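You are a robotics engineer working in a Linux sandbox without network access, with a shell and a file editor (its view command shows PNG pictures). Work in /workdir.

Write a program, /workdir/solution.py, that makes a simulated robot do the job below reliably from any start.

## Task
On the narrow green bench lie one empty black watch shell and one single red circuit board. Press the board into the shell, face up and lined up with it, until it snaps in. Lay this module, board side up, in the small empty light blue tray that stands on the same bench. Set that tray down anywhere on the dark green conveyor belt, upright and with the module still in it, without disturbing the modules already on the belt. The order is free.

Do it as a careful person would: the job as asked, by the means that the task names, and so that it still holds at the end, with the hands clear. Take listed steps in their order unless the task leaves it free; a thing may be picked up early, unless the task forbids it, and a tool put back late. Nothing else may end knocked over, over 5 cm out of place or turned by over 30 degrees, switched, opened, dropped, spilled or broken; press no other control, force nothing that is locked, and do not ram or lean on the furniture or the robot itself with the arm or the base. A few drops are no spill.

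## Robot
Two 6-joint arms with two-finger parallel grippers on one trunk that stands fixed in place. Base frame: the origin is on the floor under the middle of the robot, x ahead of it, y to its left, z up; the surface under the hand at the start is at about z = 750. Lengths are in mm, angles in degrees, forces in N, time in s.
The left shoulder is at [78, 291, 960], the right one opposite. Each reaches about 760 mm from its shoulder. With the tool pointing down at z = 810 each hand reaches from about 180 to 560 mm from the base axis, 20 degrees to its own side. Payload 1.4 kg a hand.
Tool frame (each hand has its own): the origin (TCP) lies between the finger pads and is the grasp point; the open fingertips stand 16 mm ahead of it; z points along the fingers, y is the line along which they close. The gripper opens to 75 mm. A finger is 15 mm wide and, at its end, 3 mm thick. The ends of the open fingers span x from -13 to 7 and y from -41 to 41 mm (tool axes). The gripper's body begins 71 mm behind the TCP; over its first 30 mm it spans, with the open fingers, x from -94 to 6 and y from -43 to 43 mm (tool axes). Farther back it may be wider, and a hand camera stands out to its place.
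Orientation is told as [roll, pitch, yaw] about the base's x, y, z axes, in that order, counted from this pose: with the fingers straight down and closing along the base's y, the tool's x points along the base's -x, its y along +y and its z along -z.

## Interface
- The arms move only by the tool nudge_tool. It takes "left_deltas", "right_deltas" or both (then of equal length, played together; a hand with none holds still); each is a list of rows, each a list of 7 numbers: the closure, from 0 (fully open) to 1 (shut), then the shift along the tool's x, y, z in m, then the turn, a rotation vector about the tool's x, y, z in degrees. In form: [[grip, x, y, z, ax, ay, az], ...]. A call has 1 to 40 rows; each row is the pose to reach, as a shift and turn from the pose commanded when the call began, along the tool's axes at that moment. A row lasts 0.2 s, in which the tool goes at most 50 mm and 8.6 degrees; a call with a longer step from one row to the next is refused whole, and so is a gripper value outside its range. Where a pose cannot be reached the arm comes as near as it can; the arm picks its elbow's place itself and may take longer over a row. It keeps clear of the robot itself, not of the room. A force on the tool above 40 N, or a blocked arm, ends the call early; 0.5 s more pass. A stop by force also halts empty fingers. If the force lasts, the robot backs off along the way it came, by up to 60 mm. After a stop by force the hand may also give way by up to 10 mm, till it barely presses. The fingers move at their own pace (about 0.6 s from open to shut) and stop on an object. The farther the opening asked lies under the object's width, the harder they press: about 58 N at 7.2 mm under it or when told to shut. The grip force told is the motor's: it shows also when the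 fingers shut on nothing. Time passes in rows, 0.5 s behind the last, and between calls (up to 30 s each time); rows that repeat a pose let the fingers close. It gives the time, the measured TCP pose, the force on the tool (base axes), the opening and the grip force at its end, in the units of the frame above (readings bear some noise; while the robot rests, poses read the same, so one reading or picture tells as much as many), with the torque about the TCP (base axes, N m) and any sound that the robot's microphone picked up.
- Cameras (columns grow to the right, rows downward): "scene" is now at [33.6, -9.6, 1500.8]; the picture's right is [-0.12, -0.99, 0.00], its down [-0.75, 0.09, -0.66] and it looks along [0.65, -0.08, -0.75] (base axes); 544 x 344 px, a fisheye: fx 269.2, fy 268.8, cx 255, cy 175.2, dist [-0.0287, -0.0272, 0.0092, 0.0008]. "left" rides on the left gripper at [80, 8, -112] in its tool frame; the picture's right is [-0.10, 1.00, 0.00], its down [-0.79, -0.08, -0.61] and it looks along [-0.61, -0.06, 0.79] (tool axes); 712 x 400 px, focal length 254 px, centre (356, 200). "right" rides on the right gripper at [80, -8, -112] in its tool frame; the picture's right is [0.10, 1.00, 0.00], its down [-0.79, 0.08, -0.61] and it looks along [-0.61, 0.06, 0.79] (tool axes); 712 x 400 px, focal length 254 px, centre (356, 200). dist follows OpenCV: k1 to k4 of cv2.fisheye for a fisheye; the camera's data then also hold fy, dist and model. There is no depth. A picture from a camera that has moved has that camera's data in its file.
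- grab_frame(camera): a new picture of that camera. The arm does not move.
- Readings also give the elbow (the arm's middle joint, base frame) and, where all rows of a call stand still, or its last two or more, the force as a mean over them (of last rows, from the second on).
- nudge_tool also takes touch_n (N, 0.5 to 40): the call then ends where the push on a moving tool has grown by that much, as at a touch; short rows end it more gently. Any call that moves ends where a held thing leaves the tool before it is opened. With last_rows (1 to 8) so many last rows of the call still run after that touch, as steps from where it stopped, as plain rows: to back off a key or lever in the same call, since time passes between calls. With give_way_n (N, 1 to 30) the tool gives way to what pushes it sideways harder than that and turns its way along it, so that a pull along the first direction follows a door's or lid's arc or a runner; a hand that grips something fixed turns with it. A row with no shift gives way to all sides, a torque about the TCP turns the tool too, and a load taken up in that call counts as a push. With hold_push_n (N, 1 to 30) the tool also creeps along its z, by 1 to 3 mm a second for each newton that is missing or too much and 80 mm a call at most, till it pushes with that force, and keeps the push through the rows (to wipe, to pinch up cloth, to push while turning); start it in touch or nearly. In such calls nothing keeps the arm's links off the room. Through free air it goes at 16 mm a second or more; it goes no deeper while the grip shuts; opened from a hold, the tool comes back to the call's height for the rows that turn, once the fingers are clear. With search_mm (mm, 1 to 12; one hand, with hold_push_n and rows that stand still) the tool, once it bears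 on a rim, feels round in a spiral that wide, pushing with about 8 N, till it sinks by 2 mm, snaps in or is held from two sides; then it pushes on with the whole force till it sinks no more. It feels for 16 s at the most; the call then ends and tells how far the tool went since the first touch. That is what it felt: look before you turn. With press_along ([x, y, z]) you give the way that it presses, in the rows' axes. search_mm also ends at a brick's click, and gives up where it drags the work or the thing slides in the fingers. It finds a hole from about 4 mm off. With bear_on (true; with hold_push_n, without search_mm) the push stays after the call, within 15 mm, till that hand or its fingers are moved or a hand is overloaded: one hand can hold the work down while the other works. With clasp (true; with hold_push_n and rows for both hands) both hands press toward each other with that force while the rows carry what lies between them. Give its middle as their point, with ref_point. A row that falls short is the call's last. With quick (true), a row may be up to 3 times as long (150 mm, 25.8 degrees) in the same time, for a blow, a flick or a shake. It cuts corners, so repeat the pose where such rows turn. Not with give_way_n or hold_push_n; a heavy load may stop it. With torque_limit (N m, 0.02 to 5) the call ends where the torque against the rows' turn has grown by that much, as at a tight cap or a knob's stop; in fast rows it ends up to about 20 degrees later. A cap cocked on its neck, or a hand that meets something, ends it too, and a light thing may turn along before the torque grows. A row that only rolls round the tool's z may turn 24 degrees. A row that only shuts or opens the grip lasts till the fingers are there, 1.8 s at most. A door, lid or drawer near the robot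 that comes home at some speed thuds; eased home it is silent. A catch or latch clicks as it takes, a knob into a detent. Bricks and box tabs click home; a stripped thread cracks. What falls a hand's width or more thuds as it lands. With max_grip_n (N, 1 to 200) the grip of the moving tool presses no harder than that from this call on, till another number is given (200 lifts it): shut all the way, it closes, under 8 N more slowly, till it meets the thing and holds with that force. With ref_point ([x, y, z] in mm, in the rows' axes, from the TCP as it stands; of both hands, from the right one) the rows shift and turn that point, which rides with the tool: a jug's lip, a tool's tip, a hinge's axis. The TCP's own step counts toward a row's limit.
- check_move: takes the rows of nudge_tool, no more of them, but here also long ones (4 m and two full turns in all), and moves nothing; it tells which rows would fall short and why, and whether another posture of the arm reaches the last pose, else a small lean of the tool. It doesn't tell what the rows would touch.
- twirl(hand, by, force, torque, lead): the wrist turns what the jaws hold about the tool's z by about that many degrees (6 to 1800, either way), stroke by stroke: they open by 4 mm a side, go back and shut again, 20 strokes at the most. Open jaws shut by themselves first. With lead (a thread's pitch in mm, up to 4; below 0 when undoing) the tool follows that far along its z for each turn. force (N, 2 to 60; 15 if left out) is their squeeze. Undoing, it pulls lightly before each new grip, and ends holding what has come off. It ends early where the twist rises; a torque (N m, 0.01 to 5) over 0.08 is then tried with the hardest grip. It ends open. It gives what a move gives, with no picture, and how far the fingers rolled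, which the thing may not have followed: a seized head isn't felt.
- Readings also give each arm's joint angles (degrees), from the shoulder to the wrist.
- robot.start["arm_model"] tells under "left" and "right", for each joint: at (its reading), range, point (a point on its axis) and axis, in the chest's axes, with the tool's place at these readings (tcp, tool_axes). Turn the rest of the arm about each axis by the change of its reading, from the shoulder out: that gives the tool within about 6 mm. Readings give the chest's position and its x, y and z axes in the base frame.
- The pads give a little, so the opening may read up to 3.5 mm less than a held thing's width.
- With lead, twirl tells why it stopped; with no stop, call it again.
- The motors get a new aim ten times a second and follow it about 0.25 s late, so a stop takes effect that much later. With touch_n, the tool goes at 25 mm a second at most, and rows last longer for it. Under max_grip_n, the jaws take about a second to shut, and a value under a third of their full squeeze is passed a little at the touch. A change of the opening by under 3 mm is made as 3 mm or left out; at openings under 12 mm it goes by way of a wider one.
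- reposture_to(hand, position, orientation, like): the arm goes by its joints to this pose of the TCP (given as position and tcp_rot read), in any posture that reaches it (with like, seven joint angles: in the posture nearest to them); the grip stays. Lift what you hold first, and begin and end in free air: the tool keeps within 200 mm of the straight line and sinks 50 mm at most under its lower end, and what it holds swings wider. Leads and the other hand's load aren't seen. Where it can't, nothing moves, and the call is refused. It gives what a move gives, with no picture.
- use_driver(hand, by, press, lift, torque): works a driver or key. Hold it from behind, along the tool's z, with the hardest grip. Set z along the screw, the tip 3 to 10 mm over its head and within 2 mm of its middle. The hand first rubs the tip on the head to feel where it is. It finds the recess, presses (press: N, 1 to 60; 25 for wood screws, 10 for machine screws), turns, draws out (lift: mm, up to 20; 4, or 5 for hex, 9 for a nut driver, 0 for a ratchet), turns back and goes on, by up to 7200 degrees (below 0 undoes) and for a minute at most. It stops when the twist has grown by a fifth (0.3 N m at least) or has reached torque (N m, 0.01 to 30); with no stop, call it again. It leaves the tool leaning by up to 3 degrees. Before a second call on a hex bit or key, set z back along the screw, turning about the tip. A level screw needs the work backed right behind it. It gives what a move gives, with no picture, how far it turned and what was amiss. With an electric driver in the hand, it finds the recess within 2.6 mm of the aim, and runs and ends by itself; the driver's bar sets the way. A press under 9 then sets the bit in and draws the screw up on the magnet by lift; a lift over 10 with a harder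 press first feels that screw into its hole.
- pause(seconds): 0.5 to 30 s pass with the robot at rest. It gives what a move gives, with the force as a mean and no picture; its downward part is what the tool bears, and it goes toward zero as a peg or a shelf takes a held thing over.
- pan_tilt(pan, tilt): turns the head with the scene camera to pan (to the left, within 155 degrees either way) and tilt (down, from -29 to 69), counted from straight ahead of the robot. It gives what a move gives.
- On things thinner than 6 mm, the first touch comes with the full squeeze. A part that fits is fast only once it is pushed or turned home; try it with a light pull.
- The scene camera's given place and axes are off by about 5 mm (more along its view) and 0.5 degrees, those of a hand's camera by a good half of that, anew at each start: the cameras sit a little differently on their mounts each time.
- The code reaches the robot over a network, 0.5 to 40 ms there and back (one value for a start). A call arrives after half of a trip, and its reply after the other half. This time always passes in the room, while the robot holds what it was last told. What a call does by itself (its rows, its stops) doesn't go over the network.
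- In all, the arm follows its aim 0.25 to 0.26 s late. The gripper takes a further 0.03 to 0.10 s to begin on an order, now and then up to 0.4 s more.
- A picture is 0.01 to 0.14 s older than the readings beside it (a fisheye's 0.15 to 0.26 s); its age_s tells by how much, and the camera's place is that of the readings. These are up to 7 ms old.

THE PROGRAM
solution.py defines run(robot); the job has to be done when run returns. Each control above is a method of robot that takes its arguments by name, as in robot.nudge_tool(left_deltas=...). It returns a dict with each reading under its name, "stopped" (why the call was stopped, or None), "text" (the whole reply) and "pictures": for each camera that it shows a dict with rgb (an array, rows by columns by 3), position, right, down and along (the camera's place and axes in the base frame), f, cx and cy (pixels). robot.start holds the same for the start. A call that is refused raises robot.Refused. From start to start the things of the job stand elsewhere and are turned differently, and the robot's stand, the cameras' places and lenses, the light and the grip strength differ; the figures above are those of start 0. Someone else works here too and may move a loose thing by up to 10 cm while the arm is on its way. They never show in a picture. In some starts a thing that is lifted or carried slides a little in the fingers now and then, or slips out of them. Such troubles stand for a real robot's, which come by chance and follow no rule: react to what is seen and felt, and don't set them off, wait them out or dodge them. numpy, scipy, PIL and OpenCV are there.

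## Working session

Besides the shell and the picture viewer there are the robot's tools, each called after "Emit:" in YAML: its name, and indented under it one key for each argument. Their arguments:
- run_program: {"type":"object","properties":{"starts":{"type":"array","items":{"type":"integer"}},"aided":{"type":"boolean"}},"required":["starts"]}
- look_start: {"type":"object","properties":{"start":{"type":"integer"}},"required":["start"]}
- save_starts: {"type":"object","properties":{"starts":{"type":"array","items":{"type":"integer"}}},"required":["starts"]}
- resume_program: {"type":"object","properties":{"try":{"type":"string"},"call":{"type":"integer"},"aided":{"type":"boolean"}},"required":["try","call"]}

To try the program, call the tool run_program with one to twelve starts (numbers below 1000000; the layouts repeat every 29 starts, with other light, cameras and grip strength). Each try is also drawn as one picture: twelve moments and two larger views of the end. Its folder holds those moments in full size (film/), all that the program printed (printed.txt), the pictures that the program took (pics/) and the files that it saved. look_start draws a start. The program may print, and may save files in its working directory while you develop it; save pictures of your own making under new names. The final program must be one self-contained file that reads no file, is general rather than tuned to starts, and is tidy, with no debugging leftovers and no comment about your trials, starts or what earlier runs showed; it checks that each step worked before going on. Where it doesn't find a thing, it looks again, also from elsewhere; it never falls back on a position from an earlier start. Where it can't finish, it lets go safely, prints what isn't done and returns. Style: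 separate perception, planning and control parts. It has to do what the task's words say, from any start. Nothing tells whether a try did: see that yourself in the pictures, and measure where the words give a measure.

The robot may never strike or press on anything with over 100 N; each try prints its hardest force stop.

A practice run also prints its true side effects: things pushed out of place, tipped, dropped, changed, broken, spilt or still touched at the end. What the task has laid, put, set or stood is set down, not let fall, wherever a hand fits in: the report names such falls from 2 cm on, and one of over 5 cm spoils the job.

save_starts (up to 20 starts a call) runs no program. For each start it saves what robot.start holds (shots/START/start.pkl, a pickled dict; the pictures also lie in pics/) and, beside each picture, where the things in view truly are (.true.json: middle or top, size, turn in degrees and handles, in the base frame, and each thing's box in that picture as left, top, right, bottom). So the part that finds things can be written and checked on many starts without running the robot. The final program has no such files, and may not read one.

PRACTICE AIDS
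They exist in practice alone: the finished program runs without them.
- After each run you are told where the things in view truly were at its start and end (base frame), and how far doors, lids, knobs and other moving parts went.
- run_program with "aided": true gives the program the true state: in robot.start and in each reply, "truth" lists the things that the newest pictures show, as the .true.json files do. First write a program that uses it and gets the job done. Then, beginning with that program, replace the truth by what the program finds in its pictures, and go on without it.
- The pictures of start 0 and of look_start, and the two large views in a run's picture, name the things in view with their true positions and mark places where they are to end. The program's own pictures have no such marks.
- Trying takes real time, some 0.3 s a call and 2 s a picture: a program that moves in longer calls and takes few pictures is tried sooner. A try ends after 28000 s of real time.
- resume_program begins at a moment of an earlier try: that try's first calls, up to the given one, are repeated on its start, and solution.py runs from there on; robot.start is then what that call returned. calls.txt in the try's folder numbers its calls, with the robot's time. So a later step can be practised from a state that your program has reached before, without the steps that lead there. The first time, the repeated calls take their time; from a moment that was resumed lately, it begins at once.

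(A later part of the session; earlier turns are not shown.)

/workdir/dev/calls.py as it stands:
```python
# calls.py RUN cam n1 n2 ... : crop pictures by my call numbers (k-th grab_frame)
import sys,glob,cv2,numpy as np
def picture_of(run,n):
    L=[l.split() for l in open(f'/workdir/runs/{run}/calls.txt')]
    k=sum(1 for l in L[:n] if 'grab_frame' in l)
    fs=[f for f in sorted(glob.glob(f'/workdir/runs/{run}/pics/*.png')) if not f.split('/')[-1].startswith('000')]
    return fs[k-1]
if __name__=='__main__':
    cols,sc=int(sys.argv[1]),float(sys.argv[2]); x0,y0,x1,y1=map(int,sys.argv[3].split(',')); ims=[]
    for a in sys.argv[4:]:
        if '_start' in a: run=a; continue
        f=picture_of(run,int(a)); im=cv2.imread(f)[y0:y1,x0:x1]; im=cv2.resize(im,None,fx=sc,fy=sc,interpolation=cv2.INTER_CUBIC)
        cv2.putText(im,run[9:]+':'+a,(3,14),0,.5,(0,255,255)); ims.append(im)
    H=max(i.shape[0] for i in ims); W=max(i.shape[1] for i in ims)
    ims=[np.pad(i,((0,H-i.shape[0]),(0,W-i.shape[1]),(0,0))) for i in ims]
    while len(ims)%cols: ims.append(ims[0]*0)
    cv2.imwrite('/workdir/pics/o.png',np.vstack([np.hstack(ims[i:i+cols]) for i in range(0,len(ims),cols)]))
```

Emit:
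run_program:
  starts: [13,15,16,18,19,20,21,22,24,25,26,27]
  aided: true

```text
start 13: the program ran to its end; ended at 218 s after 180 calls; force stops 0; side effects: none; picture: runs/022_start13/film.png
truly, at the start (base frame, mm): wet-glued watch module middle [355.0, -113.0, 755.0], turned -92.0 degrees; small light blue tray top [439.0, 213.0, 754.0], turned 100.0 degrees; small light blue tray middle [439.0, 213.0, 774.0], turned 100.0 degrees; green conveyor belt middle [716.0, 0.0, 711.0], turned 90.0 degrees; wet-glued red circuit board middle [412.0, -127.0, 754.0], turned 90.0 degrees; red circuit board middle [324.0, -386.0, 792.0], turned 118.0 degrees; red circuit board middle [285.0, -389.0, 786.0], turned 68.0 degrees; red circuit board middle [293.0, -378.0, 779.0], turned 26.0 degrees; fitted red circuit board middle [619.0, 223.0, 752.0], turned -94.0 degrees; black watch module middle [628.0, 236.0, 751.0], turned -94.0 degrees; red circuit board middle [360.0, -397.0, 786.0], turned 84.0 degrees; red circuit board middle [382.0, -396.0, 782.0], turned 158.0 degrees; red circuit board middle [279.0, -404.0, 794.0], turned -158.0 degrees; red circuit board middle [305.0, -420.0, 789.0], turned 23.0 degrees; red circuit board middle [302.0, -412.0, 783.0], turned -45.0 degrees; red circuit board middle [303.0, -426.0, 786.0], turned -60.0 degrees
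truly, at the end (base frame, mm): wet-glued watch module middle [632.0, 75.0, 755.0], turned -103.0 degrees; small light blue tray top [634.0, 55.0, 750.0], turned 78.0 degrees; small light blue tray middle [634.0, 55.0, 770.0], turned 78.0 degrees; green conveyor belt middle [716.0, 0.0, 711.0], turned 90.0 degrees; red circuit board middle [284.0, -493.0, 796.0], turned 111.0 degrees; red circuit board middle [269.0, -519.0, 781.0], turned -176.0 degrees; red circuit board middle [279.0, -404.0, 794.0], turned -158.0 degrees; red circuit board middle [299.0, -483.0, 786.0], turned 137.0 degrees; red circuit board middle [276.0, -520.0, 776.0], turned -163.0 degrees; red circuit board middle [298.0, -479.0, 780.0], turned 11.0 degrees; red circuit board middle [303.0, -426.0, 786.0], turned -60.0 degrees; red circuit board middle [285.0, -389.0, 786.0], turned 68.0 degrees; red circuit board middle [305.0, -420.0, 789.0], turned 23.0 degrees; red circuit board middle [302.0, -412.0, 783.0], turned -45.0 degrees; red circuit board middle [313.0, -522.0, 788.0], turned -104.0 degrees; red circuit board middle [301.0, -436.0, 775.0], turned -57.0 degrees
Done: the tray stands on the belt with the module in it.
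calls 180 t 218.0 cpu 34

start 15: the program ran to its end; ended at 244 s after 209 calls; force stops 0; side effects: none; picture: runs/022_start15/film.png
truly, at the start (base frame, mm): wet-glued watch module middle [384.0, -34.0, 755.0], turned -65.0 degrees; small light blue tray top [415.0, 105.0, 754.0], turned 162.0 degrees; small light blue tray middle [415.0, 105.0, 774.0], turned 162.0 degrees; green conveyor belt middle [715.0, 0.0, 711.0], turned 90.0 degrees; wet-glued red circuit board middle [413.0, -127.0, 754.0], turned 90.0 degrees; red circuit board middle [324.0, -386.0, 792.0], turned 118.0 degrees; red circuit board middle [293.0, -378.0, 779.0], turned 26.0 degrees; red circuit board middle [285.0, -389.0, 786.0], turned 68.0 degrees; red circuit board middle [360.0, -397.0, 786.0], turned 84.0 degrees; red circuit board middle [382.0, -396.0, 782.0], turned 158.0 degrees; red circuit board middle [279.0, -404.0, 794.0], turned -158.0 degrees; red circuit board middle [305.0, -420.0, 789.0], turned 23.0 degrees; red circuit board middle [302.0, -412.0, 783.0], turned -45.0 degrees; red circuit board middle [399.0, -412.0, 801.0], turned 38.0 degrees; red circuit board middle [303.0, -426.0, 786.0], turned -60.0 degrees; red circuit board middle [387.0, -418.0, 785.0], turned -24.0 degrees
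truly, at the end (base frame, mm): wet-glued watch module middle [643.0, -41.0, 755.0], turned 104.0 degrees; small light blue tray top [635.0, -30.0, 750.0], turned 102.0 degrees; small light blue tray middle [635.0, -30.0, 770.0], turned 102.0 degrees; green conveyor belt middle [715.0, 0.0, 711.0], turned 90.0 degrees; red circuit board middle [284.0, -493.0, 796.0], turned 111.0 degrees; red circuit board middle [279.0, -404.0, 794.0], turned -158.0 degrees; red circuit board middle [269.0, -519.0, 781.0], turned -176.0 degrees; red circuit board middle [299.0, -483.0, 786.0], turned 137.0 degrees; red circuit board middle [285.0, -389.0, 786.0], turned 68.0 degrees; red circuit board middle [303.0, -426.0, 786.0], turned -60.0 degrees; red circuit board middle [305.0, -420.0, 789.0], turned 23.0 degrees; red circuit board middle [299.0, -479.0, 780.0], turned 11.0 degrees; red circuit board middle [302.0, -412.0, 783.0], turned -45.0 degrees; red circuit board middle [301.0, -435.0, 775.0], turned -57.0 degrees; red circuit board middle [313.0, -521.0, 788.0], turned -104.0 degrees; red circuit board middle [293.0, -378.0, 779.0], turned 26.0 degrees
Trouble: stopped in row 7 (left hand): the held thing left the tool; the commanded pose is now the measured one
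Done: the tray stands on the belt with the module in it.
calls 209 t 244.0 cpu 38

start 16: the program ran to its end; ended at 245 s after 209 calls; force stops 0; side effects: none; picture: runs/022_start16/film.png
truly, at the start (base frame, mm): wet-glued watch module middle [469.0, -11.0, 755.0], turned 116.0 degrees; small light blue tray top [409.0, 246.0, 754.0], turned 63.0 degrees; small light blue tray middle [409.0, 246.0, 774.0], turned 63.0 degrees; green conveyor belt middle [715.0, 0.0, 711.0], turned 90.0 degrees; wet-glued red circuit board middle [413.0, -127.0, 754.0], turned 90.0 degrees; red circuit board middle [285.0, -389.0, 786.0], turned 68.0 degrees; red circuit board middle [324.0, -386.0, 792.0], turned 118.0 degrees; red circuit board middle [293.0, -378.0, 779.0], turned 26.0 degrees; red circuit board middle [279.0, -404.0, 794.0], turned -158.0 degrees; red circuit board middle [360.0, -397.0, 786.0], turned 84.0 degrees; red circuit board middle [305.0, -420.0, 789.0], turned 23.0 degrees; red circuit board middle [302.0, -412.0, 783.0], turned -45.0 degrees; red circuit board middle [382.0, -396.0, 782.0], turned 158.0 degrees; red circuit board middle [303.0, -426.0, 786.0], turned -60.0 degrees; black charger block middle [661.0, 154.0, 1164.0], turned 90.0 degrees; black charging puck middle [661.0, 160.0, 1180.0], turned 82.0 degrees
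truly, at the end (base frame, mm): wet-glued watch module middle [627.0, 84.0, 755.0], turned -106.0 degrees; small light blue tray top [630.0, 59.0, 750.0], turned 78.0 degrees; small light blue tray middle [630.0, 59.0, 770.0], turned 78.0 degrees; green conveyor belt middle [715.0, 0.0, 711.0], turned 90.0 degrees; red circuit board middle [284.0, -493.0, 796.0], turned 111.0 degrees; red circuit board middle [269.0, -519.0, 781.0], turned -176.0 degrees; red circuit board middle [279.0, -404.0, 794.0], turned -158.0 degrees; red circuit board middle [299.0, -483.0, 786.0], turned 137.0 degrees; red circuit board middle [276.0, -520.0, 776.0], turned -163.0 degrees; red circuit board middle [299.0, -479.0, 780.0], turned 11.0 degrees; red circuit board middle [303.0, -426.0, 786.0], turned -60.0 degrees; red circuit board middle [285.0, -389.0, 786.0], turned 68.0 degrees; red circuit board middle [305.0, -420.0, 789.0], turned 23.0 degrees; red circuit board middle [302.0, -412.0, 783.0], turned -45.0 degrees; red circuit board middle [313.0, -521.0, 788.0], turned -104.0 degrees; red circuit board middle [301.0, -435.0, 775.0], turned -57.0 degrees
Trouble: the shell is no longer where it was
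Done: the tray stands on the belt with the module in it.
calls 209 t 244.8 cpu 38

start 18: the program ran to its end; ended at 228 s after 199 calls; force stops 0; side effects: none; picture: runs/022_start18/film.png
truly, at the start (base frame, mm): wet-glued watch module middle [307.0, -202.0, 755.0], turned 109.0 degrees; small light blue tray top [297.0, 176.0, 754.0], turned 77.0 degrees; small light blue tray middle [297.0, 176.0, 774.0], turned 77.0 degrees; green conveyor belt middle [666.0, -50.0, 711.0], turned 90.0 degrees; wet-glued red circuit board middle [362.0, -177.0, 754.0], turned 90.0 degrees; red circuit board middle [274.0, -436.0, 792.0], turned 118.0 degrees; red circuit board middle [332.0, -446.0, 782.0], turned 158.0 degrees; red circuit board middle [310.0, -447.0, 786.0], turned 84.0 degrees; fitted red circuit board middle [551.0, -258.0, 758.0], turned 125.0 degrees; red circuit board middle [349.0, -463.0, 801.0], turned 38.0 degrees; red circuit board middle [235.0, -439.0, 786.0], turned 68.0 degrees; black watch module middle [553.0, -273.0, 751.0], turned 125.0 degrees; red circuit board middle [392.0, -460.0, 782.0], turned 144.0 degrees; red circuit board middle [337.0, -468.0, 785.0], turned -24.0 degrees; red circuit board middle [229.0, -454.0, 794.0], turned -158.0 degrees; red circuit board middle [255.0, -470.0, 789.0], turned 23.0 degrees
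truly, at the end (base frame, mm): wet-glued watch module middle [586.0, -53.0, 755.0], turned 80.0 degrees; small light blue tray top [571.0, 5.0, 750.0], turned -100.0 degrees; small light blue tray middle [571.0, 5.0, 770.0], turned -100.0 degrees; green conveyor belt middle [666.0, -50.0, 711.0], turned 90.0 degrees; red circuit board middle [229.0, -454.0, 794.0], turned -158.0 degrees; red circuit board middle [235.0, -439.0, 786.0], turned 68.0 degrees; red circuit board middle [253.0, -476.0, 786.0], turned -60.0 degrees; red circuit board middle [255.0, -470.0, 789.0], turned 23.0 degrees; red circuit board middle [252.0, -462.0, 783.0], turned -45.0 degrees; red circuit board middle [274.0, -436.0, 792.0], turned 118.0 degrees; red circuit board middle [234.0, -543.0, 796.0], turned 111.0 degrees; red circuit board middle [243.0, -428.0, 779.0], turned 26.0 degrees; red circuit board middle [251.0, -486.0, 775.0], turned -57.0 degrees; red circuit board middle [249.0, -533.0, 786.0], turned 137.0 degrees; red circuit board middle [248.0, -529.0, 780.0], turned 11.0 degrees; red circuit board middle [219.0, -569.0, 781.0], turned -176.0 degrees
Done: the tray stands on the belt with the module in it.
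calls 199 t 228.0 cpu 35

start 19: the program ran to its end; ended at 235 s after 202 calls; force stops 0; side effects: none; picture: runs/022_start19/film.png
truly, at the start (base frame, mm): wet-glued watch module middle [457.0, 51.0, 755.0], turned -99.0 degrees; small light blue tray top [419.0, 184.0, 754.0], turned 98.0 degrees; small light blue tray middle [419.0, 184.0, 774.0], turned 98.0 degrees; green conveyor belt middle [716.0, 50.0, 711.0], turned 90.0 degrees; wet-glued red circuit board middle [412.0, -77.0, 754.0], turned 90.0 degrees; red circuit board middle [324.0, -336.0, 792.0], turned 118.0 degrees; red circuit board middle [285.0, -339.0, 786.0], turned 68.0 degrees; red circuit board middle [293.0, -328.0, 779.0], turned 26.0 degrees; red circuit board middle [360.0, -347.0, 786.0], turned 84.0 degrees; red circuit board middle [279.0, -354.0, 794.0], turned -158.0 degrees; red circuit board middle [382.0, -346.0, 782.0], turned 158.0 degrees; red circuit board middle [305.0, -370.0, 789.0], turned 23.0 degrees; red circuit board middle [302.0, -362.0, 783.0], turned -45.0 degrees; red circuit board middle [303.0, -376.0, 786.0], turned -60.0 degrees; red circuit board middle [399.0, -363.0, 801.0], turned 38.0 degrees; red circuit board middle [387.0, -368.0, 785.0], turned -24.0 degrees
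truly, at the end (base frame, mm): wet-glued watch module middle [675.0, 123.0, 755.0], turned -133.0 degrees; small light blue tray top [664.0, 96.0, 750.0], turned 49.0 degrees; small light blue tray middle [664.0, 96.0, 770.0], turned 49.0 degrees; green conveyor belt middle [716.0, 50.0, 711.0], turned 90.0 degrees; red circuit board middle [284.0, -443.0, 796.0], turned 111.0 degrees; red circuit board middle [269.0, -469.0, 781.0], turned -176.0 degrees; red circuit board middle [276.0, -470.0, 776.0], turned -163.0 degrees; red circuit board middle [299.0, -433.0, 786.0], turned 137.0 degrees; red circuit board middle [313.0, -472.0, 788.0], turned -104.0 degrees; red circuit board middle [298.0, -429.0, 780.0], turned 11.0 degrees; red circuit board middle [285.0, -477.0, 779.0], turned -76.0 degrees; red circuit board middle [279.0, -354.0, 794.0], turned -158.0 degrees; red circuit board middle [312.0, -477.0, 786.0], turned -23.0 degrees; red circuit board middle [303.0, -376.0, 786.0], turned -60.0 degrees; red circuit board middle [305.0, -370.0, 789.0], turned 23.0 degrees; red circuit board middle [301.0, -386.0, 775.0], turned -57.0 degrees
Trouble: stopped in row 4 (left hand): the held thing left the tool; the commanded pose is now the measured one
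Done: the tray stands on the belt with the module in it.
calls 202 t 234.9 cpu 35

start 20: the program ran to its end; ended at 220 s after 120 calls; force stops 0; side effects: none; picture: runs/022_start20/film.png
truly, at the start (base frame, mm): wet-glued watch module middle [278.0, -5.0, 755.0], turned -144.0 degrees; small light blue tray top [336.0, 157.0, 754.0], turned 104.0 degrees; small light blue tray middle [336.0, 157.0, 774.0], turned 104.0 degrees; green conveyor belt middle [666.0, 0.0, 711.0], turned 90.0 degrees; wet-glued red circuit board middle [362.0, -127.0, 754.0], turned 90.0 degrees; red circuit board middle [274.0, -386.0, 792.0], turned 118.0 degrees; red circuit board middle [243.0, -378.0, 779.0], turned 26.0 degrees; red circuit board middle [235.0, -389.0, 786.0], turned 68.0 degrees; red circuit board middle [332.0, -396.0, 782.0], turned 158.0 degrees; red circuit board middle [310.0, -397.0, 786.0], turned 84.0 degrees; red circuit board middle [349.0, -413.0, 801.0], turned 38.0 degrees; red circuit board middle [229.0, -404.0, 794.0], turned -158.0 degrees; fitted red circuit board middle [551.0, -208.0, 758.0], turned 125.0 degrees; red circuit board middle [255.0, -420.0, 789.0], turned 23.0 degrees; red circuit board middle [337.0, -418.0, 785.0], turned -24.0 degrees; red circuit board middle [252.0, -412.0, 783.0], turned -45.0 degrees
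truly, at the end (base frame, mm): wet-glued watch module middle [328.0, 39.0, 755.0], turned -147.0 degrees; small light blue tray top [336.0, 157.0, 754.0], turned 104.0 degrees; small light blue tray middle [336.0, 157.0, 774.0], turned 104.0 degrees; green conveyor belt middle [666.0, 0.0, 711.0], turned 90.0 degrees; red circuit board middle [234.0, -493.0, 796.0], turned 111.0 degrees; red circuit board middle [229.0, -404.0, 794.0], turned -158.0 degrees; red circuit board middle [249.0, -483.0, 786.0], turned 137.0 degrees; red circuit board middle [219.0, -519.0, 781.0], turned -176.0 degrees; red circuit board middle [253.0, -426.0, 786.0], turned -60.0 degrees; red circuit board middle [248.0, -479.0, 780.0], turned 11.0 degrees; red circuit board middle [226.0, -520.0, 776.0], turned -163.0 degrees; red circuit board middle [255.0, -420.0, 789.0], turned 23.0 degrees; red circuit board middle [252.0, -412.0, 783.0], turned -45.0 degrees; red circuit board middle [251.0, -436.0, 775.0], turned -57.0 degrees; red circuit board middle [263.0, -522.0, 788.0], turned -104.0 degrees; red circuit board middle [235.0, -389.0, 786.0], turned 68.0 degrees
Trouble: the shell is no longer where it was
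Trouble: the shell is not under the hand
Trouble: the shell is not under the hand
Not done: press the board into the shell; lay the module in the tray; set the tray on the belt; see that all is in its place.
calls 120 t 219.6 cpu 57

start 21: the program ran to its end; ended at 238 s after 209 calls; force stops 0; side effects: none; picture: runs/022_start21/film.png
truly, at the start (base frame, mm): wet-glued watch module middle [283.0, -88.0, 755.0], turned -173.0 degrees; small light blue tray top [346.0, 104.0, 754.0], turned -76.0 degrees; small light blue tray middle [346.0, 104.0, 774.0], turned -76.0 degrees; green conveyor belt middle [716.0, -50.0, 711.0], turned 90.0 degrees; wet-glued red circuit board middle [412.0, -177.0, 754.0], turned 90.0 degrees; red circuit board middle [324.0, -436.0, 792.0], turned 118.0 degrees; red circuit board middle [293.0, -428.0, 779.0], turned 26.0 degrees; red circuit board middle [285.0, -439.0, 786.0], turned 68.0 degrees; red circuit board middle [382.0, -446.0, 782.0], turned 158.0 degrees; red circuit board middle [360.0, -447.0, 786.0], turned 84.0 degrees; red circuit board middle [399.0, -463.0, 801.0], turned 38.0 degrees; red circuit board middle [279.0, -454.0, 794.0], turned -158.0 degrees; red circuit board middle [305.0, -470.0, 789.0], turned 23.0 degrees; red circuit board middle [387.0, -468.0, 785.0], turned -24.0 degrees; red circuit board middle [303.0, -476.0, 786.0], turned -60.0 degrees; red circuit board middle [302.0, -462.0, 783.0], turned -45.0 degrees
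truly, at the end (base frame, mm): wet-glued watch module middle [665.0, -141.0, 755.0], turned -179.0 degrees; small light blue tray top [649.0, -152.0, 750.0], turned -180.0 degrees; small light blue tray middle [649.0, -152.0, 770.0], turned -180.0 degrees; green conveyor belt middle [716.0, -50.0, 711.0], turned 90.0 degrees; red circuit board middle [279.0, -454.0, 794.0], turned -158.0 degrees; red circuit board middle [285.0, -439.0, 786.0], turned 68.0 degrees; red circuit board middle [303.0, -476.0, 786.0], turned -60.0 degrees; red circuit board middle [305.0, -470.0, 789.0], turned 23.0 degrees; red circuit board middle [302.0, -462.0, 783.0], turned -45.0 degrees; red circuit board middle [293.0, -428.0, 779.0], turned 26.0 degrees; red circuit board middle [284.0, -543.0, 796.0], turned 111.0 degrees; red circuit board middle [324.0, -436.0, 792.0], turned 118.0 degrees; red circuit board middle [301.0, -486.0, 775.0], turned -57.0 degrees; red circuit board middle [299.0, -533.0, 786.0], turned 137.0 degrees; red circuit board middle [269.0, -569.0, 781.0], turned -176.0 degrees; red circuit board middle [298.0, -529.0, 780.0], turned 11.0 degrees
Trouble: stopped in row 5 (right hand): the held thing left the tool; the commanded pose is now the measured one
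Done: the tray stands on the belt with the module in it.
calls 209 t 238.2 cpu 30

start 22: the program ran to its end; ended at 227 s after 196 calls; force stops 0; side effects: none; picture: runs/022_start22/film.png
truly, at the start (base frame, mm): wet-glued watch module middle [291.0, 53.0, 755.0], turned 108.0 degrees; small light blue tray top [373.0, 301.0, 754.0], turned 78.0 degrees; small light blue tray middle [373.0, 301.0, 774.0], turned 78.0 degrees; green conveyor belt middle [715.0, 50.0, 711.0], turned 90.0 degrees; wet-glued red circuit board middle [413.0, -77.0, 754.0], turned 90.0 degrees; fitted red circuit board middle [619.0, 273.0, 752.0], turned -94.0 degrees; red circuit board middle [285.0, -339.0, 786.0], turned 68.0 degrees; red circuit board middle [324.0, -336.0, 792.0], turned 118.0 degrees; red circuit board middle [293.0, -328.0, 779.0], turned 26.0 degrees; black watch module middle [628.0, 287.0, 751.0], turned -94.0 degrees; red circuit board middle [279.0, -354.0, 794.0], turned -158.0 degrees; black charger block middle [661.0, 204.0, 1164.0], turned 90.0 degrees; red circuit board middle [360.0, -347.0, 786.0], turned 84.0 degrees; red circuit board middle [382.0, -346.0, 782.0], turned 158.0 degrees; red circuit board middle [305.0, -370.0, 789.0], turned 23.0 degrees; red circuit board middle [302.0, -362.0, 783.0], turned -45.0 degrees
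truly, at the end (base frame, mm): wet-glued watch module middle [630.0, 122.0, 755.0], turned -102.0 degrees; small light blue tray top [639.0, 96.0, 750.0], turned 83.0 degrees; small light blue tray middle [639.0, 96.0, 770.0], turned 83.0 degrees; green conveyor belt middle [715.0, 50.0, 711.0], turned 90.0 degrees; red circuit board middle [269.0, -469.0, 781.0], turned -176.0 degrees; red circuit board middle [284.0, -443.0, 796.0], turned 111.0 degrees; red circuit board middle [276.0, -470.0, 776.0], turned -163.0 degrees; red circuit board middle [299.0, -433.0, 786.0], turned 137.0 degrees; red circuit board middle [313.0, -471.0, 788.0], turned -104.0 degrees; red circuit board middle [286.0, -477.0, 779.0], turned -76.0 degrees; red circuit board middle [299.0, -429.0, 780.0], turned 11.0 degrees; red circuit board middle [312.0, -477.0, 786.0], turned -23.0 degrees; red circuit board middle [279.0, -354.0, 794.0], turned -158.0 degrees; red circuit board middle [303.0, -376.0, 786.0], turned -60.0 degrees; red circuit board middle [301.0, -385.0, 775.0], turned -57.0 degrees; red circuit board middle [305.0, -370.0, 789.0], turned 23.0 degrees
Trouble: the fingers did not get round the shell
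Trouble: the left arm fell short
Done: the tray stands on the belt with the module in it.
calls 196 t 227.2 cpu 32

start 24: the program ran to its end; ended at 202 s after 202 calls; force stops 0; side effects: none; picture: runs/022_start24/film.png
truly, at the start (base frame, mm): wet-glued watch module middle [385.0, -45.0, 755.0], turned 17.0 degrees; small light blue tray top [431.0, 156.0, 754.0], turned -91.0 degrees; small light blue tray middle [431.0, 156.0, 774.0], turned -91.0 degrees; green conveyor belt middle [715.0, 0.0, 711.0], turned 90.0 degrees; red circuit board middle [284.0, -493.0, 796.0], turned 111.0 degrees; red circuit board middle [299.0, -483.0, 786.0], turned 137.0 degrees; red circuit board middle [279.0, -404.0, 794.0], turned -158.0 degrees; red circuit board middle [269.0, -519.0, 781.0], turned -176.0 degrees; red circuit board middle [303.0, -426.0, 786.0], turned -60.0 degrees; red circuit board middle [299.0, -479.0, 780.0], turned 11.0 degrees; red circuit board middle [276.0, -520.0, 776.0], turned -163.0 degrees; red circuit board middle [313.0, -521.0, 788.0], turned -104.0 degrees; red circuit board middle [305.0, -420.0, 789.0], turned 23.0 degrees; red circuit board middle [302.0, -412.0, 783.0], turned -45.0 degrees; red circuit board middle [301.0, -435.0, 775.0], turned -57.0 degrees; red circuit board middle [285.0, -389.0, 786.0], turned 68.0 degrees
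truly, at the end (base frame, mm): wet-glued watch module middle [626.0, 89.0, 755.0], turned -98.0 degrees; small light blue tray top [633.0, 64.0, 750.0], turned -97.0 degrees; small light blue tray middle [633.0, 64.0, 770.0], turned -97.0 degrees; green conveyor belt middle [715.0, 0.0, 711.0], turned 90.0 degrees; red circuit board middle [284.0, -493.0, 796.0], turned 111.0 degrees; red circuit board middle [269.0, -519.0, 781.0], turned -176.0 degrees; red circuit board middle [279.0, -404.0, 794.0], turned -158.0 degrees; red circuit board middle [276.0, -520.0, 776.0], turned -163.0 degrees; red circuit board middle [299.0, -483.0, 786.0], turned 137.0 degrees; red circuit board middle [299.0, -479.0, 780.0], turned 11.0 degrees; red circuit board middle [303.0, -426.0, 786.0], turned -60.0 degrees; red circuit board middle [285.0, -389.0, 786.0], turned 68.0 degrees; red circuit board middle [305.0, -420.0, 789.0], turned 23.0 degrees; red circuit board middle [302.0, -412.0, 783.0], turned -45.0 degrees; red circuit board middle [313.0, -521.0, 788.0], turned -104.0 degrees; red circuit board middle [286.0, -527.0, 779.0], turned -76.0 degrees
Done: the tray stands on the belt with the module in it.
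calls 202 t 202.3 cpu 29

start 25: the program ran to its end; ended at 173 s after 159 calls; force stops 0; side effects: none; picture: runs/022_start25/film.png
truly, at the start (base frame, mm): wet-glued watch module middle [324.0, -103.0, 755.0], turned -73.0 degrees; small light blue tray top [386.0, 74.0, 754.0], turned -154.0 degrees; small light blue tray middle [386.0, 74.0, 774.0], turned -154.0 degrees; green conveyor belt middle [716.0, 0.0, 711.0], turned 90.0 degrees; wet-glued red circuit board middle [412.0, -127.0, 754.0], turned 90.0 degrees; red circuit board middle [324.0, -386.0, 792.0], turned 118.0 degrees; red circuit board middle [285.0, -389.0, 786.0], turned 68.0 degrees; red circuit board middle [293.0, -378.0, 779.0], turned 26.0 degrees; red circuit board middle [279.0, -404.0, 794.0], turned -158.0 degrees; red circuit board middle [360.0, -397.0, 786.0], turned 84.0 degrees; red circuit board middle [382.0, -396.0, 782.0], turned 158.0 degrees; red circuit board middle [305.0, -420.0, 789.0], turned 23.0 degrees; red circuit board middle [302.0, -412.0, 783.0], turned -45.0 degrees; red circuit board middle [303.0, -426.0, 786.0], turned -60.0 degrees; red circuit board middle [399.0, -413.0, 801.0], turned 38.0 degrees; red circuit board middle [387.0, -418.0, 785.0], turned -24.0 degrees
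truly, at the end (base frame, mm): wet-glued watch module middle [619.0, 59.0, 755.0], turned -85.0 degrees; small light blue tray top [627.0, 58.0, 750.0], turned -100.0 degrees; small light blue tray middle [627.0, 58.0, 770.0], turned -100.0 degrees; green conveyor belt middle [716.0, 0.0, 711.0], turned 90.0 degrees; red circuit board middle [284.0, -493.0, 796.0], turned 111.0 degrees; red circuit board middle [269.0, -519.0, 781.0], turned -176.0 degrees; red circuit board middle [279.0, -404.0, 794.0], turned -158.0 degrees; red circuit board middle [299.0, -483.0, 786.0], turned 137.0 degrees; red circuit board middle [276.0, -520.0, 776.0], turned -163.0 degrees; red circuit board middle [303.0, -426.0, 786.0], turned -60.0 degrees; red circuit board middle [298.0, -479.0, 780.0], turned 11.0 degrees; red circuit board middle [285.0, -389.0, 786.0], turned 68.0 degrees; red circuit board middle [305.0, -420.0, 789.0], turned 23.0 degrees; red circuit board middle [302.0, -412.0, 783.0], turned -45.0 degrees; red circuit board middle [301.0, -436.0, 775.0], turned -57.0 degrees; red circuit board middle [313.0, -522.0, 788.0], turned -104.0 degrees
Done: the tray stands on the belt with the module in it.
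calls 159 t 172.7 cpu 25

start 26: the program ran to its end; ended at 164 s after 142 calls; force stops 0; side effects: none; picture: runs/022_start26/film.png
truly, at the start (base frame, mm): wet-glued watch module middle [371.0, -42.0, 755.0], turned 22.0 degrees; small light blue tray top [382.0, 251.0, 754.0], turned 50.0 degrees; small light blue tray middle [382.0, 251.0, 774.0], turned 50.0 degrees; green conveyor belt middle [715.0, 0.0, 711.0], turned 90.0 degrees; wet-glued red circuit board middle [413.0, -127.0, 754.0], turned 90.0 degrees; red circuit board middle [324.0, -386.0, 792.0], turned 118.0 degrees; red circuit board middle [285.0, -389.0, 786.0], turned 68.0 degrees; red circuit board middle [293.0, -378.0, 779.0], turned 26.0 degrees; red circuit board middle [360.0, -397.0, 786.0], turned 84.0 degrees; red circuit board middle [382.0, -396.0, 782.0], turned 158.0 degrees; red circuit board middle [279.0, -404.0, 794.0], turned -158.0 degrees; red circuit board middle [305.0, -420.0, 789.0], turned 23.0 degrees; red circuit board middle [302.0, -412.0, 783.0], turned -45.0 degrees; red circuit board middle [303.0, -426.0, 786.0], turned -60.0 degrees; red circuit board middle [399.0, -412.0, 801.0], turned 38.0 degrees; red circuit board middle [387.0, -418.0, 785.0], turned -24.0 degrees
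truly, at the end (base frame, mm): wet-glued watch module middle [622.0, 88.0, 755.0], turned -101.0 degrees; small light blue tray top [626.0, 62.0, 750.0], turned 79.0 degrees; small light blue tray middle [626.0, 62.0, 770.0], turned 79.0 degrees; green conveyor belt middle [715.0, 0.0, 711.0], turned 90.0 degrees; red circuit board middle [284.0, -493.0, 796.0], turned 111.0 degrees; red circuit board middle [269.0, -519.0, 781.0], turned -176.0 degrees; red circuit board middle [279.0, -404.0, 794.0], turned -158.0 degrees; red circuit board middle [299.0, -483.0, 786.0], turned 137.0 degrees; red circuit board middle [276.0, -520.0, 776.0], turned -163.0 degrees; red circuit board middle [299.0, -479.0, 780.0], turned 11.0 degrees; red circuit board middle [303.0, -426.0, 786.0], turned -60.0 degrees; red circuit board middle [285.0, -389.0, 786.0], turned 68.0 degrees; red circuit board middle [305.0, -420.0, 789.0], turned 23.0 degrees; red circuit board middle [302.0, -412.0, 783.0], turned -45.0 degrees; red circuit board middle [313.0, -521.0, 788.0], turned -104.0 degrees; red circuit board middle [301.0, -435.0, 775.0], turned -57.0 degrees
Done: the tray stands on the belt with the module in it.
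calls 142 t 163.9 cpu 26

start 27: the program ran to its end; ended at 195 s after 172 calls; force stops 0; side effects: none; picture: runs/022_start27/film.png
truly, at the start (base frame, mm): wet-glued watch module middle [422.0, -107.0, 755.0], turned 133.0 degrees; small light blue tray top [347.0, 170.0, 754.0], turned -22.0 degrees; small light blue tray middle [347.0, 170.0, 774.0], turned -22.0 degrees; green conveyor belt middle [666.0, -50.0, 711.0], turned 90.0 degrees; wet-glued red circuit board middle [362.0, -177.0, 754.0], turned 90.0 degrees; fitted red circuit board middle [569.0, 173.0, 752.0], turned -94.0 degrees; black watch module middle [578.0, 186.0, 751.0], turned -94.0 degrees; red circuit board middle [274.0, -436.0, 792.0], turned 118.0 degrees; red circuit board middle [235.0, -439.0, 786.0], turned 68.0 degrees; red circuit board middle [243.0, -428.0, 779.0], turned 26.0 degrees; black charger block middle [611.0, 104.0, 1164.0], turned 90.0 degrees; red circuit board middle [332.0, -446.0, 782.0], turned 158.0 degrees; red circuit board middle [310.0, -447.0, 786.0], turned 84.0 degrees; red circuit board middle [229.0, -454.0, 794.0], turned -158.0 degrees; black charging puck middle [611.0, 110.0, 1180.0], turned 82.0 degrees; red circuit board middle [349.0, -463.0, 801.0], turned 38.0 degrees
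truly, at the end (base frame, mm): wet-glued watch module middle [615.0, -98.0, 755.0], turned 122.0 degrees; small light blue tray top [605.0, -89.0, 750.0], turned -60.0 degrees; small light blue tray middle [605.0, -89.0, 770.0], turned -60.0 degrees; green conveyor belt middle [666.0, -50.0, 711.0], turned 90.0 degrees; red circuit board middle [229.0, -454.0, 794.0], turned -158.0 degrees; red circuit board middle [253.0, -476.0, 786.0], turned -60.0 degrees; red circuit board middle [235.0, -439.0, 786.0], turned 68.0 degrees; red circuit board middle [255.0, -470.0, 789.0], turned 23.0 degrees; red circuit board middle [234.0, -543.0, 796.0], turned 111.0 degrees; red circuit board middle [252.0, -462.0, 783.0], turned -45.0 degrees; red circuit board middle [274.0, -436.0, 792.0], turned 118.0 degrees; red circuit board middle [251.0, -486.0, 775.0], turned -57.0 degrees; red circuit board middle [249.0, -533.0, 786.0], turned 137.0 degrees; red circuit board middle [243.0, -428.0, 779.0], turned 26.0 degrees; red circuit board middle [248.0, -529.0, 780.0], turned 11.0 degrees; red circuit board middle [219.0, -569.0, 781.0], turned -176.0 degrees
Done: the tray stands on the belt with the module in it.
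calls 172 t 195.0 cpu 27
```

```bash
cd /workdir; head -48 runs/022_start20/trace.txt | cut -c1-150; echo =====22; grep -B9 -A5 "Trouble" runs/022_start22/trace.txt | cut -c1-210
```

```text
>> 0 t0 survey 
    search 6 head tray (329.7,161.6,750.0 t0.0,0.0 y-80.0) l0.97
    search 6 head tray (334.3,150.9,750.0 t0.0,0.0 y-80.0) l0.97
    search 6 head board (366.1,-146.0,750.0 t0.0,0.0 y90.0) l0.94
    search 6 head board (355.1,140.0,754.0 t0.0,0.0 y100.0) l0.47
    search 6 head shell (276.8,-8.9,750.0 t0.0,0.0 y-140.0) l0.92
    search 6 head shell (348.8,148.4,754.0 t0.0,0.0 y-80.0) l0.47
>> 6 t8 carry shell right (273.2,-60.0,750.0 t0.0,0.0 y0.0) c0.29 ule[278, -5, 755]/-144/0 ray[336, 157, 774]/104/0
>> 6 t8 pick shell right  ule[278, -5, 755]/-144/0 ray[336, 157, 774]/104/0
    route right (250.0,-240.0,836.0 t0.0,0.0 y180.0) 15 e8
    mount [ 1.99  0.32 -2.43]
    search 17 hand shell (275.2,-1.7,750.0 t0.0,0.0 y-140.0) l0.88
    fit 17 shell (276.0,-2.7,747.7 t1.7,-0.6 y-143.9) moved [ 0.   1.4 -2.3 -1.5 -0.9 -3.9]
    studs 19 0 [-0.  0.  0.  0.  0.  0.]
    fit 19 shell (276.9,-2.2,747.6 t1.7,-0.6 y-144.1) moved [-1.   0.1 -0.  -0.  -0.  -0.2]
Trouble: the shell is no longer where it was
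>> 19 t24 recover  ule[325, 37, 755]/-147/0 ray[336, 157, 774]/104/0 ard[362, -127, 754]/90/2
>> 19 t24 survey ule[325, 37, 755]/-147/0 ray[336, 157, 774]/104/0 ard[362, -127, 754]/90/2
    search 23 head tray (333.5,161.6,750.0 t0.0,0.0 y-80.0) l0.96
    search 23 head tray (338.2,150.9,750.0 t0.0,0.0 y-80.0) l0.97
    search 23 head board (370.3,-143.9,750.0 t0.0,0.0 y90.0) l0.94
    search 23 head board (354.9,140.1,754.0 t0.0,0.0 y90.0) l0.50
    search 23 head shell (328.7,36.8,750.0 t0.0,0.0 y-150.0) l0.91
    search 23 head shell (350.7,150.7,754.0 t0.0,0.0 y-80.0) l0.50
    route right (314.6,-58.9,791.0 t-0.0,0.0 y-60.0) 30 e4
>> 23 t31 carry shell right (315.2,-60.0,750.0 t0.0,0.0 y30.0) c0.82 ule[328, 39, 755]/-147/0 ray[336, 157, 774]/104/0 ard[362, -127, 754]/90/2
>> 23 t31 pick shell right  ule[328, 39, 755]/-147/0 ray[336, 157, 774]/104/0 ard[362, -127, 754]/90/2
    route right (329.4,35.7,837.0 t0.0,-0.0 y120.0) 22 e10
    search 28 hand shell (325.5,41.6,750.0 t0.0,0.0 y-150.0) l0.47
Trouble: the shell is not under the hand
>> 28 t41 recover  ule[328, 39, 755]/-147/0 ray[336, 157, 774]/104/0 ard[362, -127, 754]/90/2
>> 28 t41 survey ule[328, 39, 755]/-147/0 ray[336, 157, 774]/104/0 ard[362, -127, 754]/90/2
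    route right (200.0,-460.0,960.0 t0.0,-0.0 y150.0) 22 e11
    search 32 head tray (333.5,161.6,750.0 t0.0,0.0 y-80.0) l0.96
    search 32 head tray (338.2,150.9,750.0 t0.0,0.0 y-80.0) l0.97
    search 32 head board (370.3,-143.9,750.0 t0.0,0.0 y90.0) l0.94
    search 32 head board (357.0,142.2,754.0 t0.0,0.0 y100.0) l0.49
    search 32 head shell (328.7,36.8,750.0 t0.0,0.0 y-150.0) l0.91
    search 32 head shell (350.7,148.5,754.0 t0.0,0.0 y-80.0) l0.50
    route right (314.6,-58.9,791.0 t-0.0,0.0 y-60.0) 30 e4
>> 32 t48 carry shell right (315.2,-60.0,750.0 t0.0,0.0 y30.0) c0.82 ule[328, 39, 755]/-147/0 ray[336, 157, 774]/104/0 ard[362, -127, 754]/90/2
>> 32 t48 pick shell right  ule[328, 39, 755]/-147/0 ray[336, 157, 774]/104/0 ard[362, -127, 754]/90/2
    route right (329.4,35.7,837.0 t0.0,-0.0 y120.0) 22 e10
    search 37 hand shell (293.4,-8.2,750.0 t0.0,0.0 y-30.0) l0.52
Trouble: the shell is not under the hand
>> 37 t59 recover  ule[328, 39, 755]/-147/0 ray[336, 157, 774]/104/0 ard[362, -127, 754]/90/2
>> 37 t59 survey ule[328, 39, 755]/-147/0 ray[336, 157, 774]/104/0 ard[362, -127, 754]/90/2
    route right (200.0,-460.0,960.0 t0.0,-0.0 y150.0) 22 e11
=====22
>> 6 t8 carry shell right (325.8,-30.0,750.0 t0.0,0.0 y30.0) c0.27 ule[291, 53, 755]/108/0 ray[373, 301, 774]/78/0
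>> 6 t8 pick shell right  ule[291, 53, 755]/108/0 ray[373, 301, 774]/78/0
    mount [ 2.45 -2.46  0.56]
    search 19 hand shell (290.8,47.4,750.0 t0.0,0.0 y110.0) l0.93
    fit 19 shell (290.6,47.5,749.5 t0.5,1.4 y107.5) moved [ 0.1  0.2 -0.5  0.9  1.2 -2.5]
    studs 21 3 [ 6.4 -1.2 -8.9  0.   3.7 -0.5]
    studs 23 2 [-0.4  1.7  2.3  0.  -0.   2.2]
    studs 25 1 [ 0.2 -0.4  0.   0.   0.  -0. ]
    fit 25 shell (289.4,51.1,743.3 t-0.6,4.9 y108.8) moved [-2.4 -0.   0.3 -0.   0.1 -0.4]
Trouble: the fingers did not get round the shell
>> 25 t32 recover  ule[291, 53, 755]/108/0 ray[373, 301, 774]/78/0 ard[413, -77, 754]/90/2
>> 25 t32 survey ule[291, 53, 755]/108/0 ray[373, 301, 774]/78/0 ard[413, -77, 754]/90/2
    search 29 head tray (366.8,308.0,750.0 t0.0,0.0 y-100.0) l0.95
    search 29 head tray (371.4,289.5,750.0 t0.0,0.0 y-100.0) l0.96
    search 29 head board (419.6,-95.5,750.0 t0.0,0.0 y90.0) l0.96
--
    fit 178 tray (364.7,299.8,768.5 t1.3,-0.4 y-105.1) moved [ 0.4 -0.4  0.8  0.1 -0.  -0.5]
    route left (588.9,98.8,807.9 t10.9,-20.2 y-104.6) 20 e13
    fit 181 tray (633.4,94.3,762.5 t1.6,-0.8 y-99.9) moved [-0.3 -0.5  0.5 -0.4 -0.  -0.1]
>> 181 t210 set_down  ule[628, 124, 767]/-102/1 ray[637, 98, 782]/83/1 ard[633, 109, 769]/-101/1
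    touch True 1.0 [-3.6, 1.1, 2.3]
    release tray ule[630, 122, 755]/-102/0 ray[639, 96, 770]/83/0 ard[635, 107, 757]/-101/0
>> 190 t218 survey ule[630, 122, 755]/-102/0 ray[639, 96, 770]/83/0 ard[635, 107, 757]/-101/0
    route left (200.0,460.0,960.0 t0.0,0.0 y-150.0) 28 e11
   !! 191 nudge_tool ["left hand out of reach, approached as far as the arm can: row 20 (row 20: the arm would meet the robot's body; short by 3.0 mm and 0.0 degrees)"]
Trouble: the left arm fell short
>> 191 t223 recover  ule[630, 122, 755]/-102/0 ray[639, 96, 770]/83/0 ard[635, 107, 757]/-101/0
>> 193 t224 survey ule[630, 122, 755]/-102/0 ray[639, 96, 770]/83/0 ard[635, 107, 757]/-101/0
    route left (200.0,460.0,960.0 t0.0,0.0 y-150.0) 5 e14
    search 196 head tray (636.3,92.3,750.0 t0.0,0.0 y-100.0) l0.90
    search 196 head tray (629.5,89.3,750.0 t0.0,0.0 y-100.0) l0.90
```

```bash
cd /workdir; python3 dev/calls.py 2 1.5 130,20,580,300 022_start20 28 37 022_start22 19 21 23 25; grep "hand shell" runs/022_start20/trace.txt | cut -c1-100
```

```text
    search 17 hand shell (275.2,-1.7,750.0 t0.0,0.0 y-140.0) l0.88
    search 28 hand shell (325.5,41.6,750.0 t0.0,0.0 y-150.0) l0.47
    search 37 hand shell (293.4,-8.2,750.0 t0.0,0.0 y-30.0) l0.52
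    search 46 hand shell (294.2,-8.2,750.0 t0.0,0.0 y-30.0) l0.52
    search 55 hand shell (326.3,41.6,750.0 t0.0,0.0 y-150.0) l0.45
    search 64 hand shell (324.7,42.4,750.0 t0.0,0.0 y-150.0) l0.45
    search 73 hand shell (323.9,41.6,750.0 t0.0,0.0 y-150.0) l0.48
    search 82 hand shell (291.0,-8.2,750.0 t0.0,0.0 y-30.0) l0.51
    search 91 hand shell (292.6,-8.2,750.0 t0.0,0.0 y-30.0) l0.56
    search 100 hand shell (292.6,-8.2,750.0 t0.0,0.0 y-30.0) l0.51
    search 109 hand shell (294.2,-8.2,750.0 t0.0,0.0 y-30.0) l0.53
    search 118 hand shell (294.2,-8.2,750.0 t0.0,0.0 y-30.0) l0.53
```

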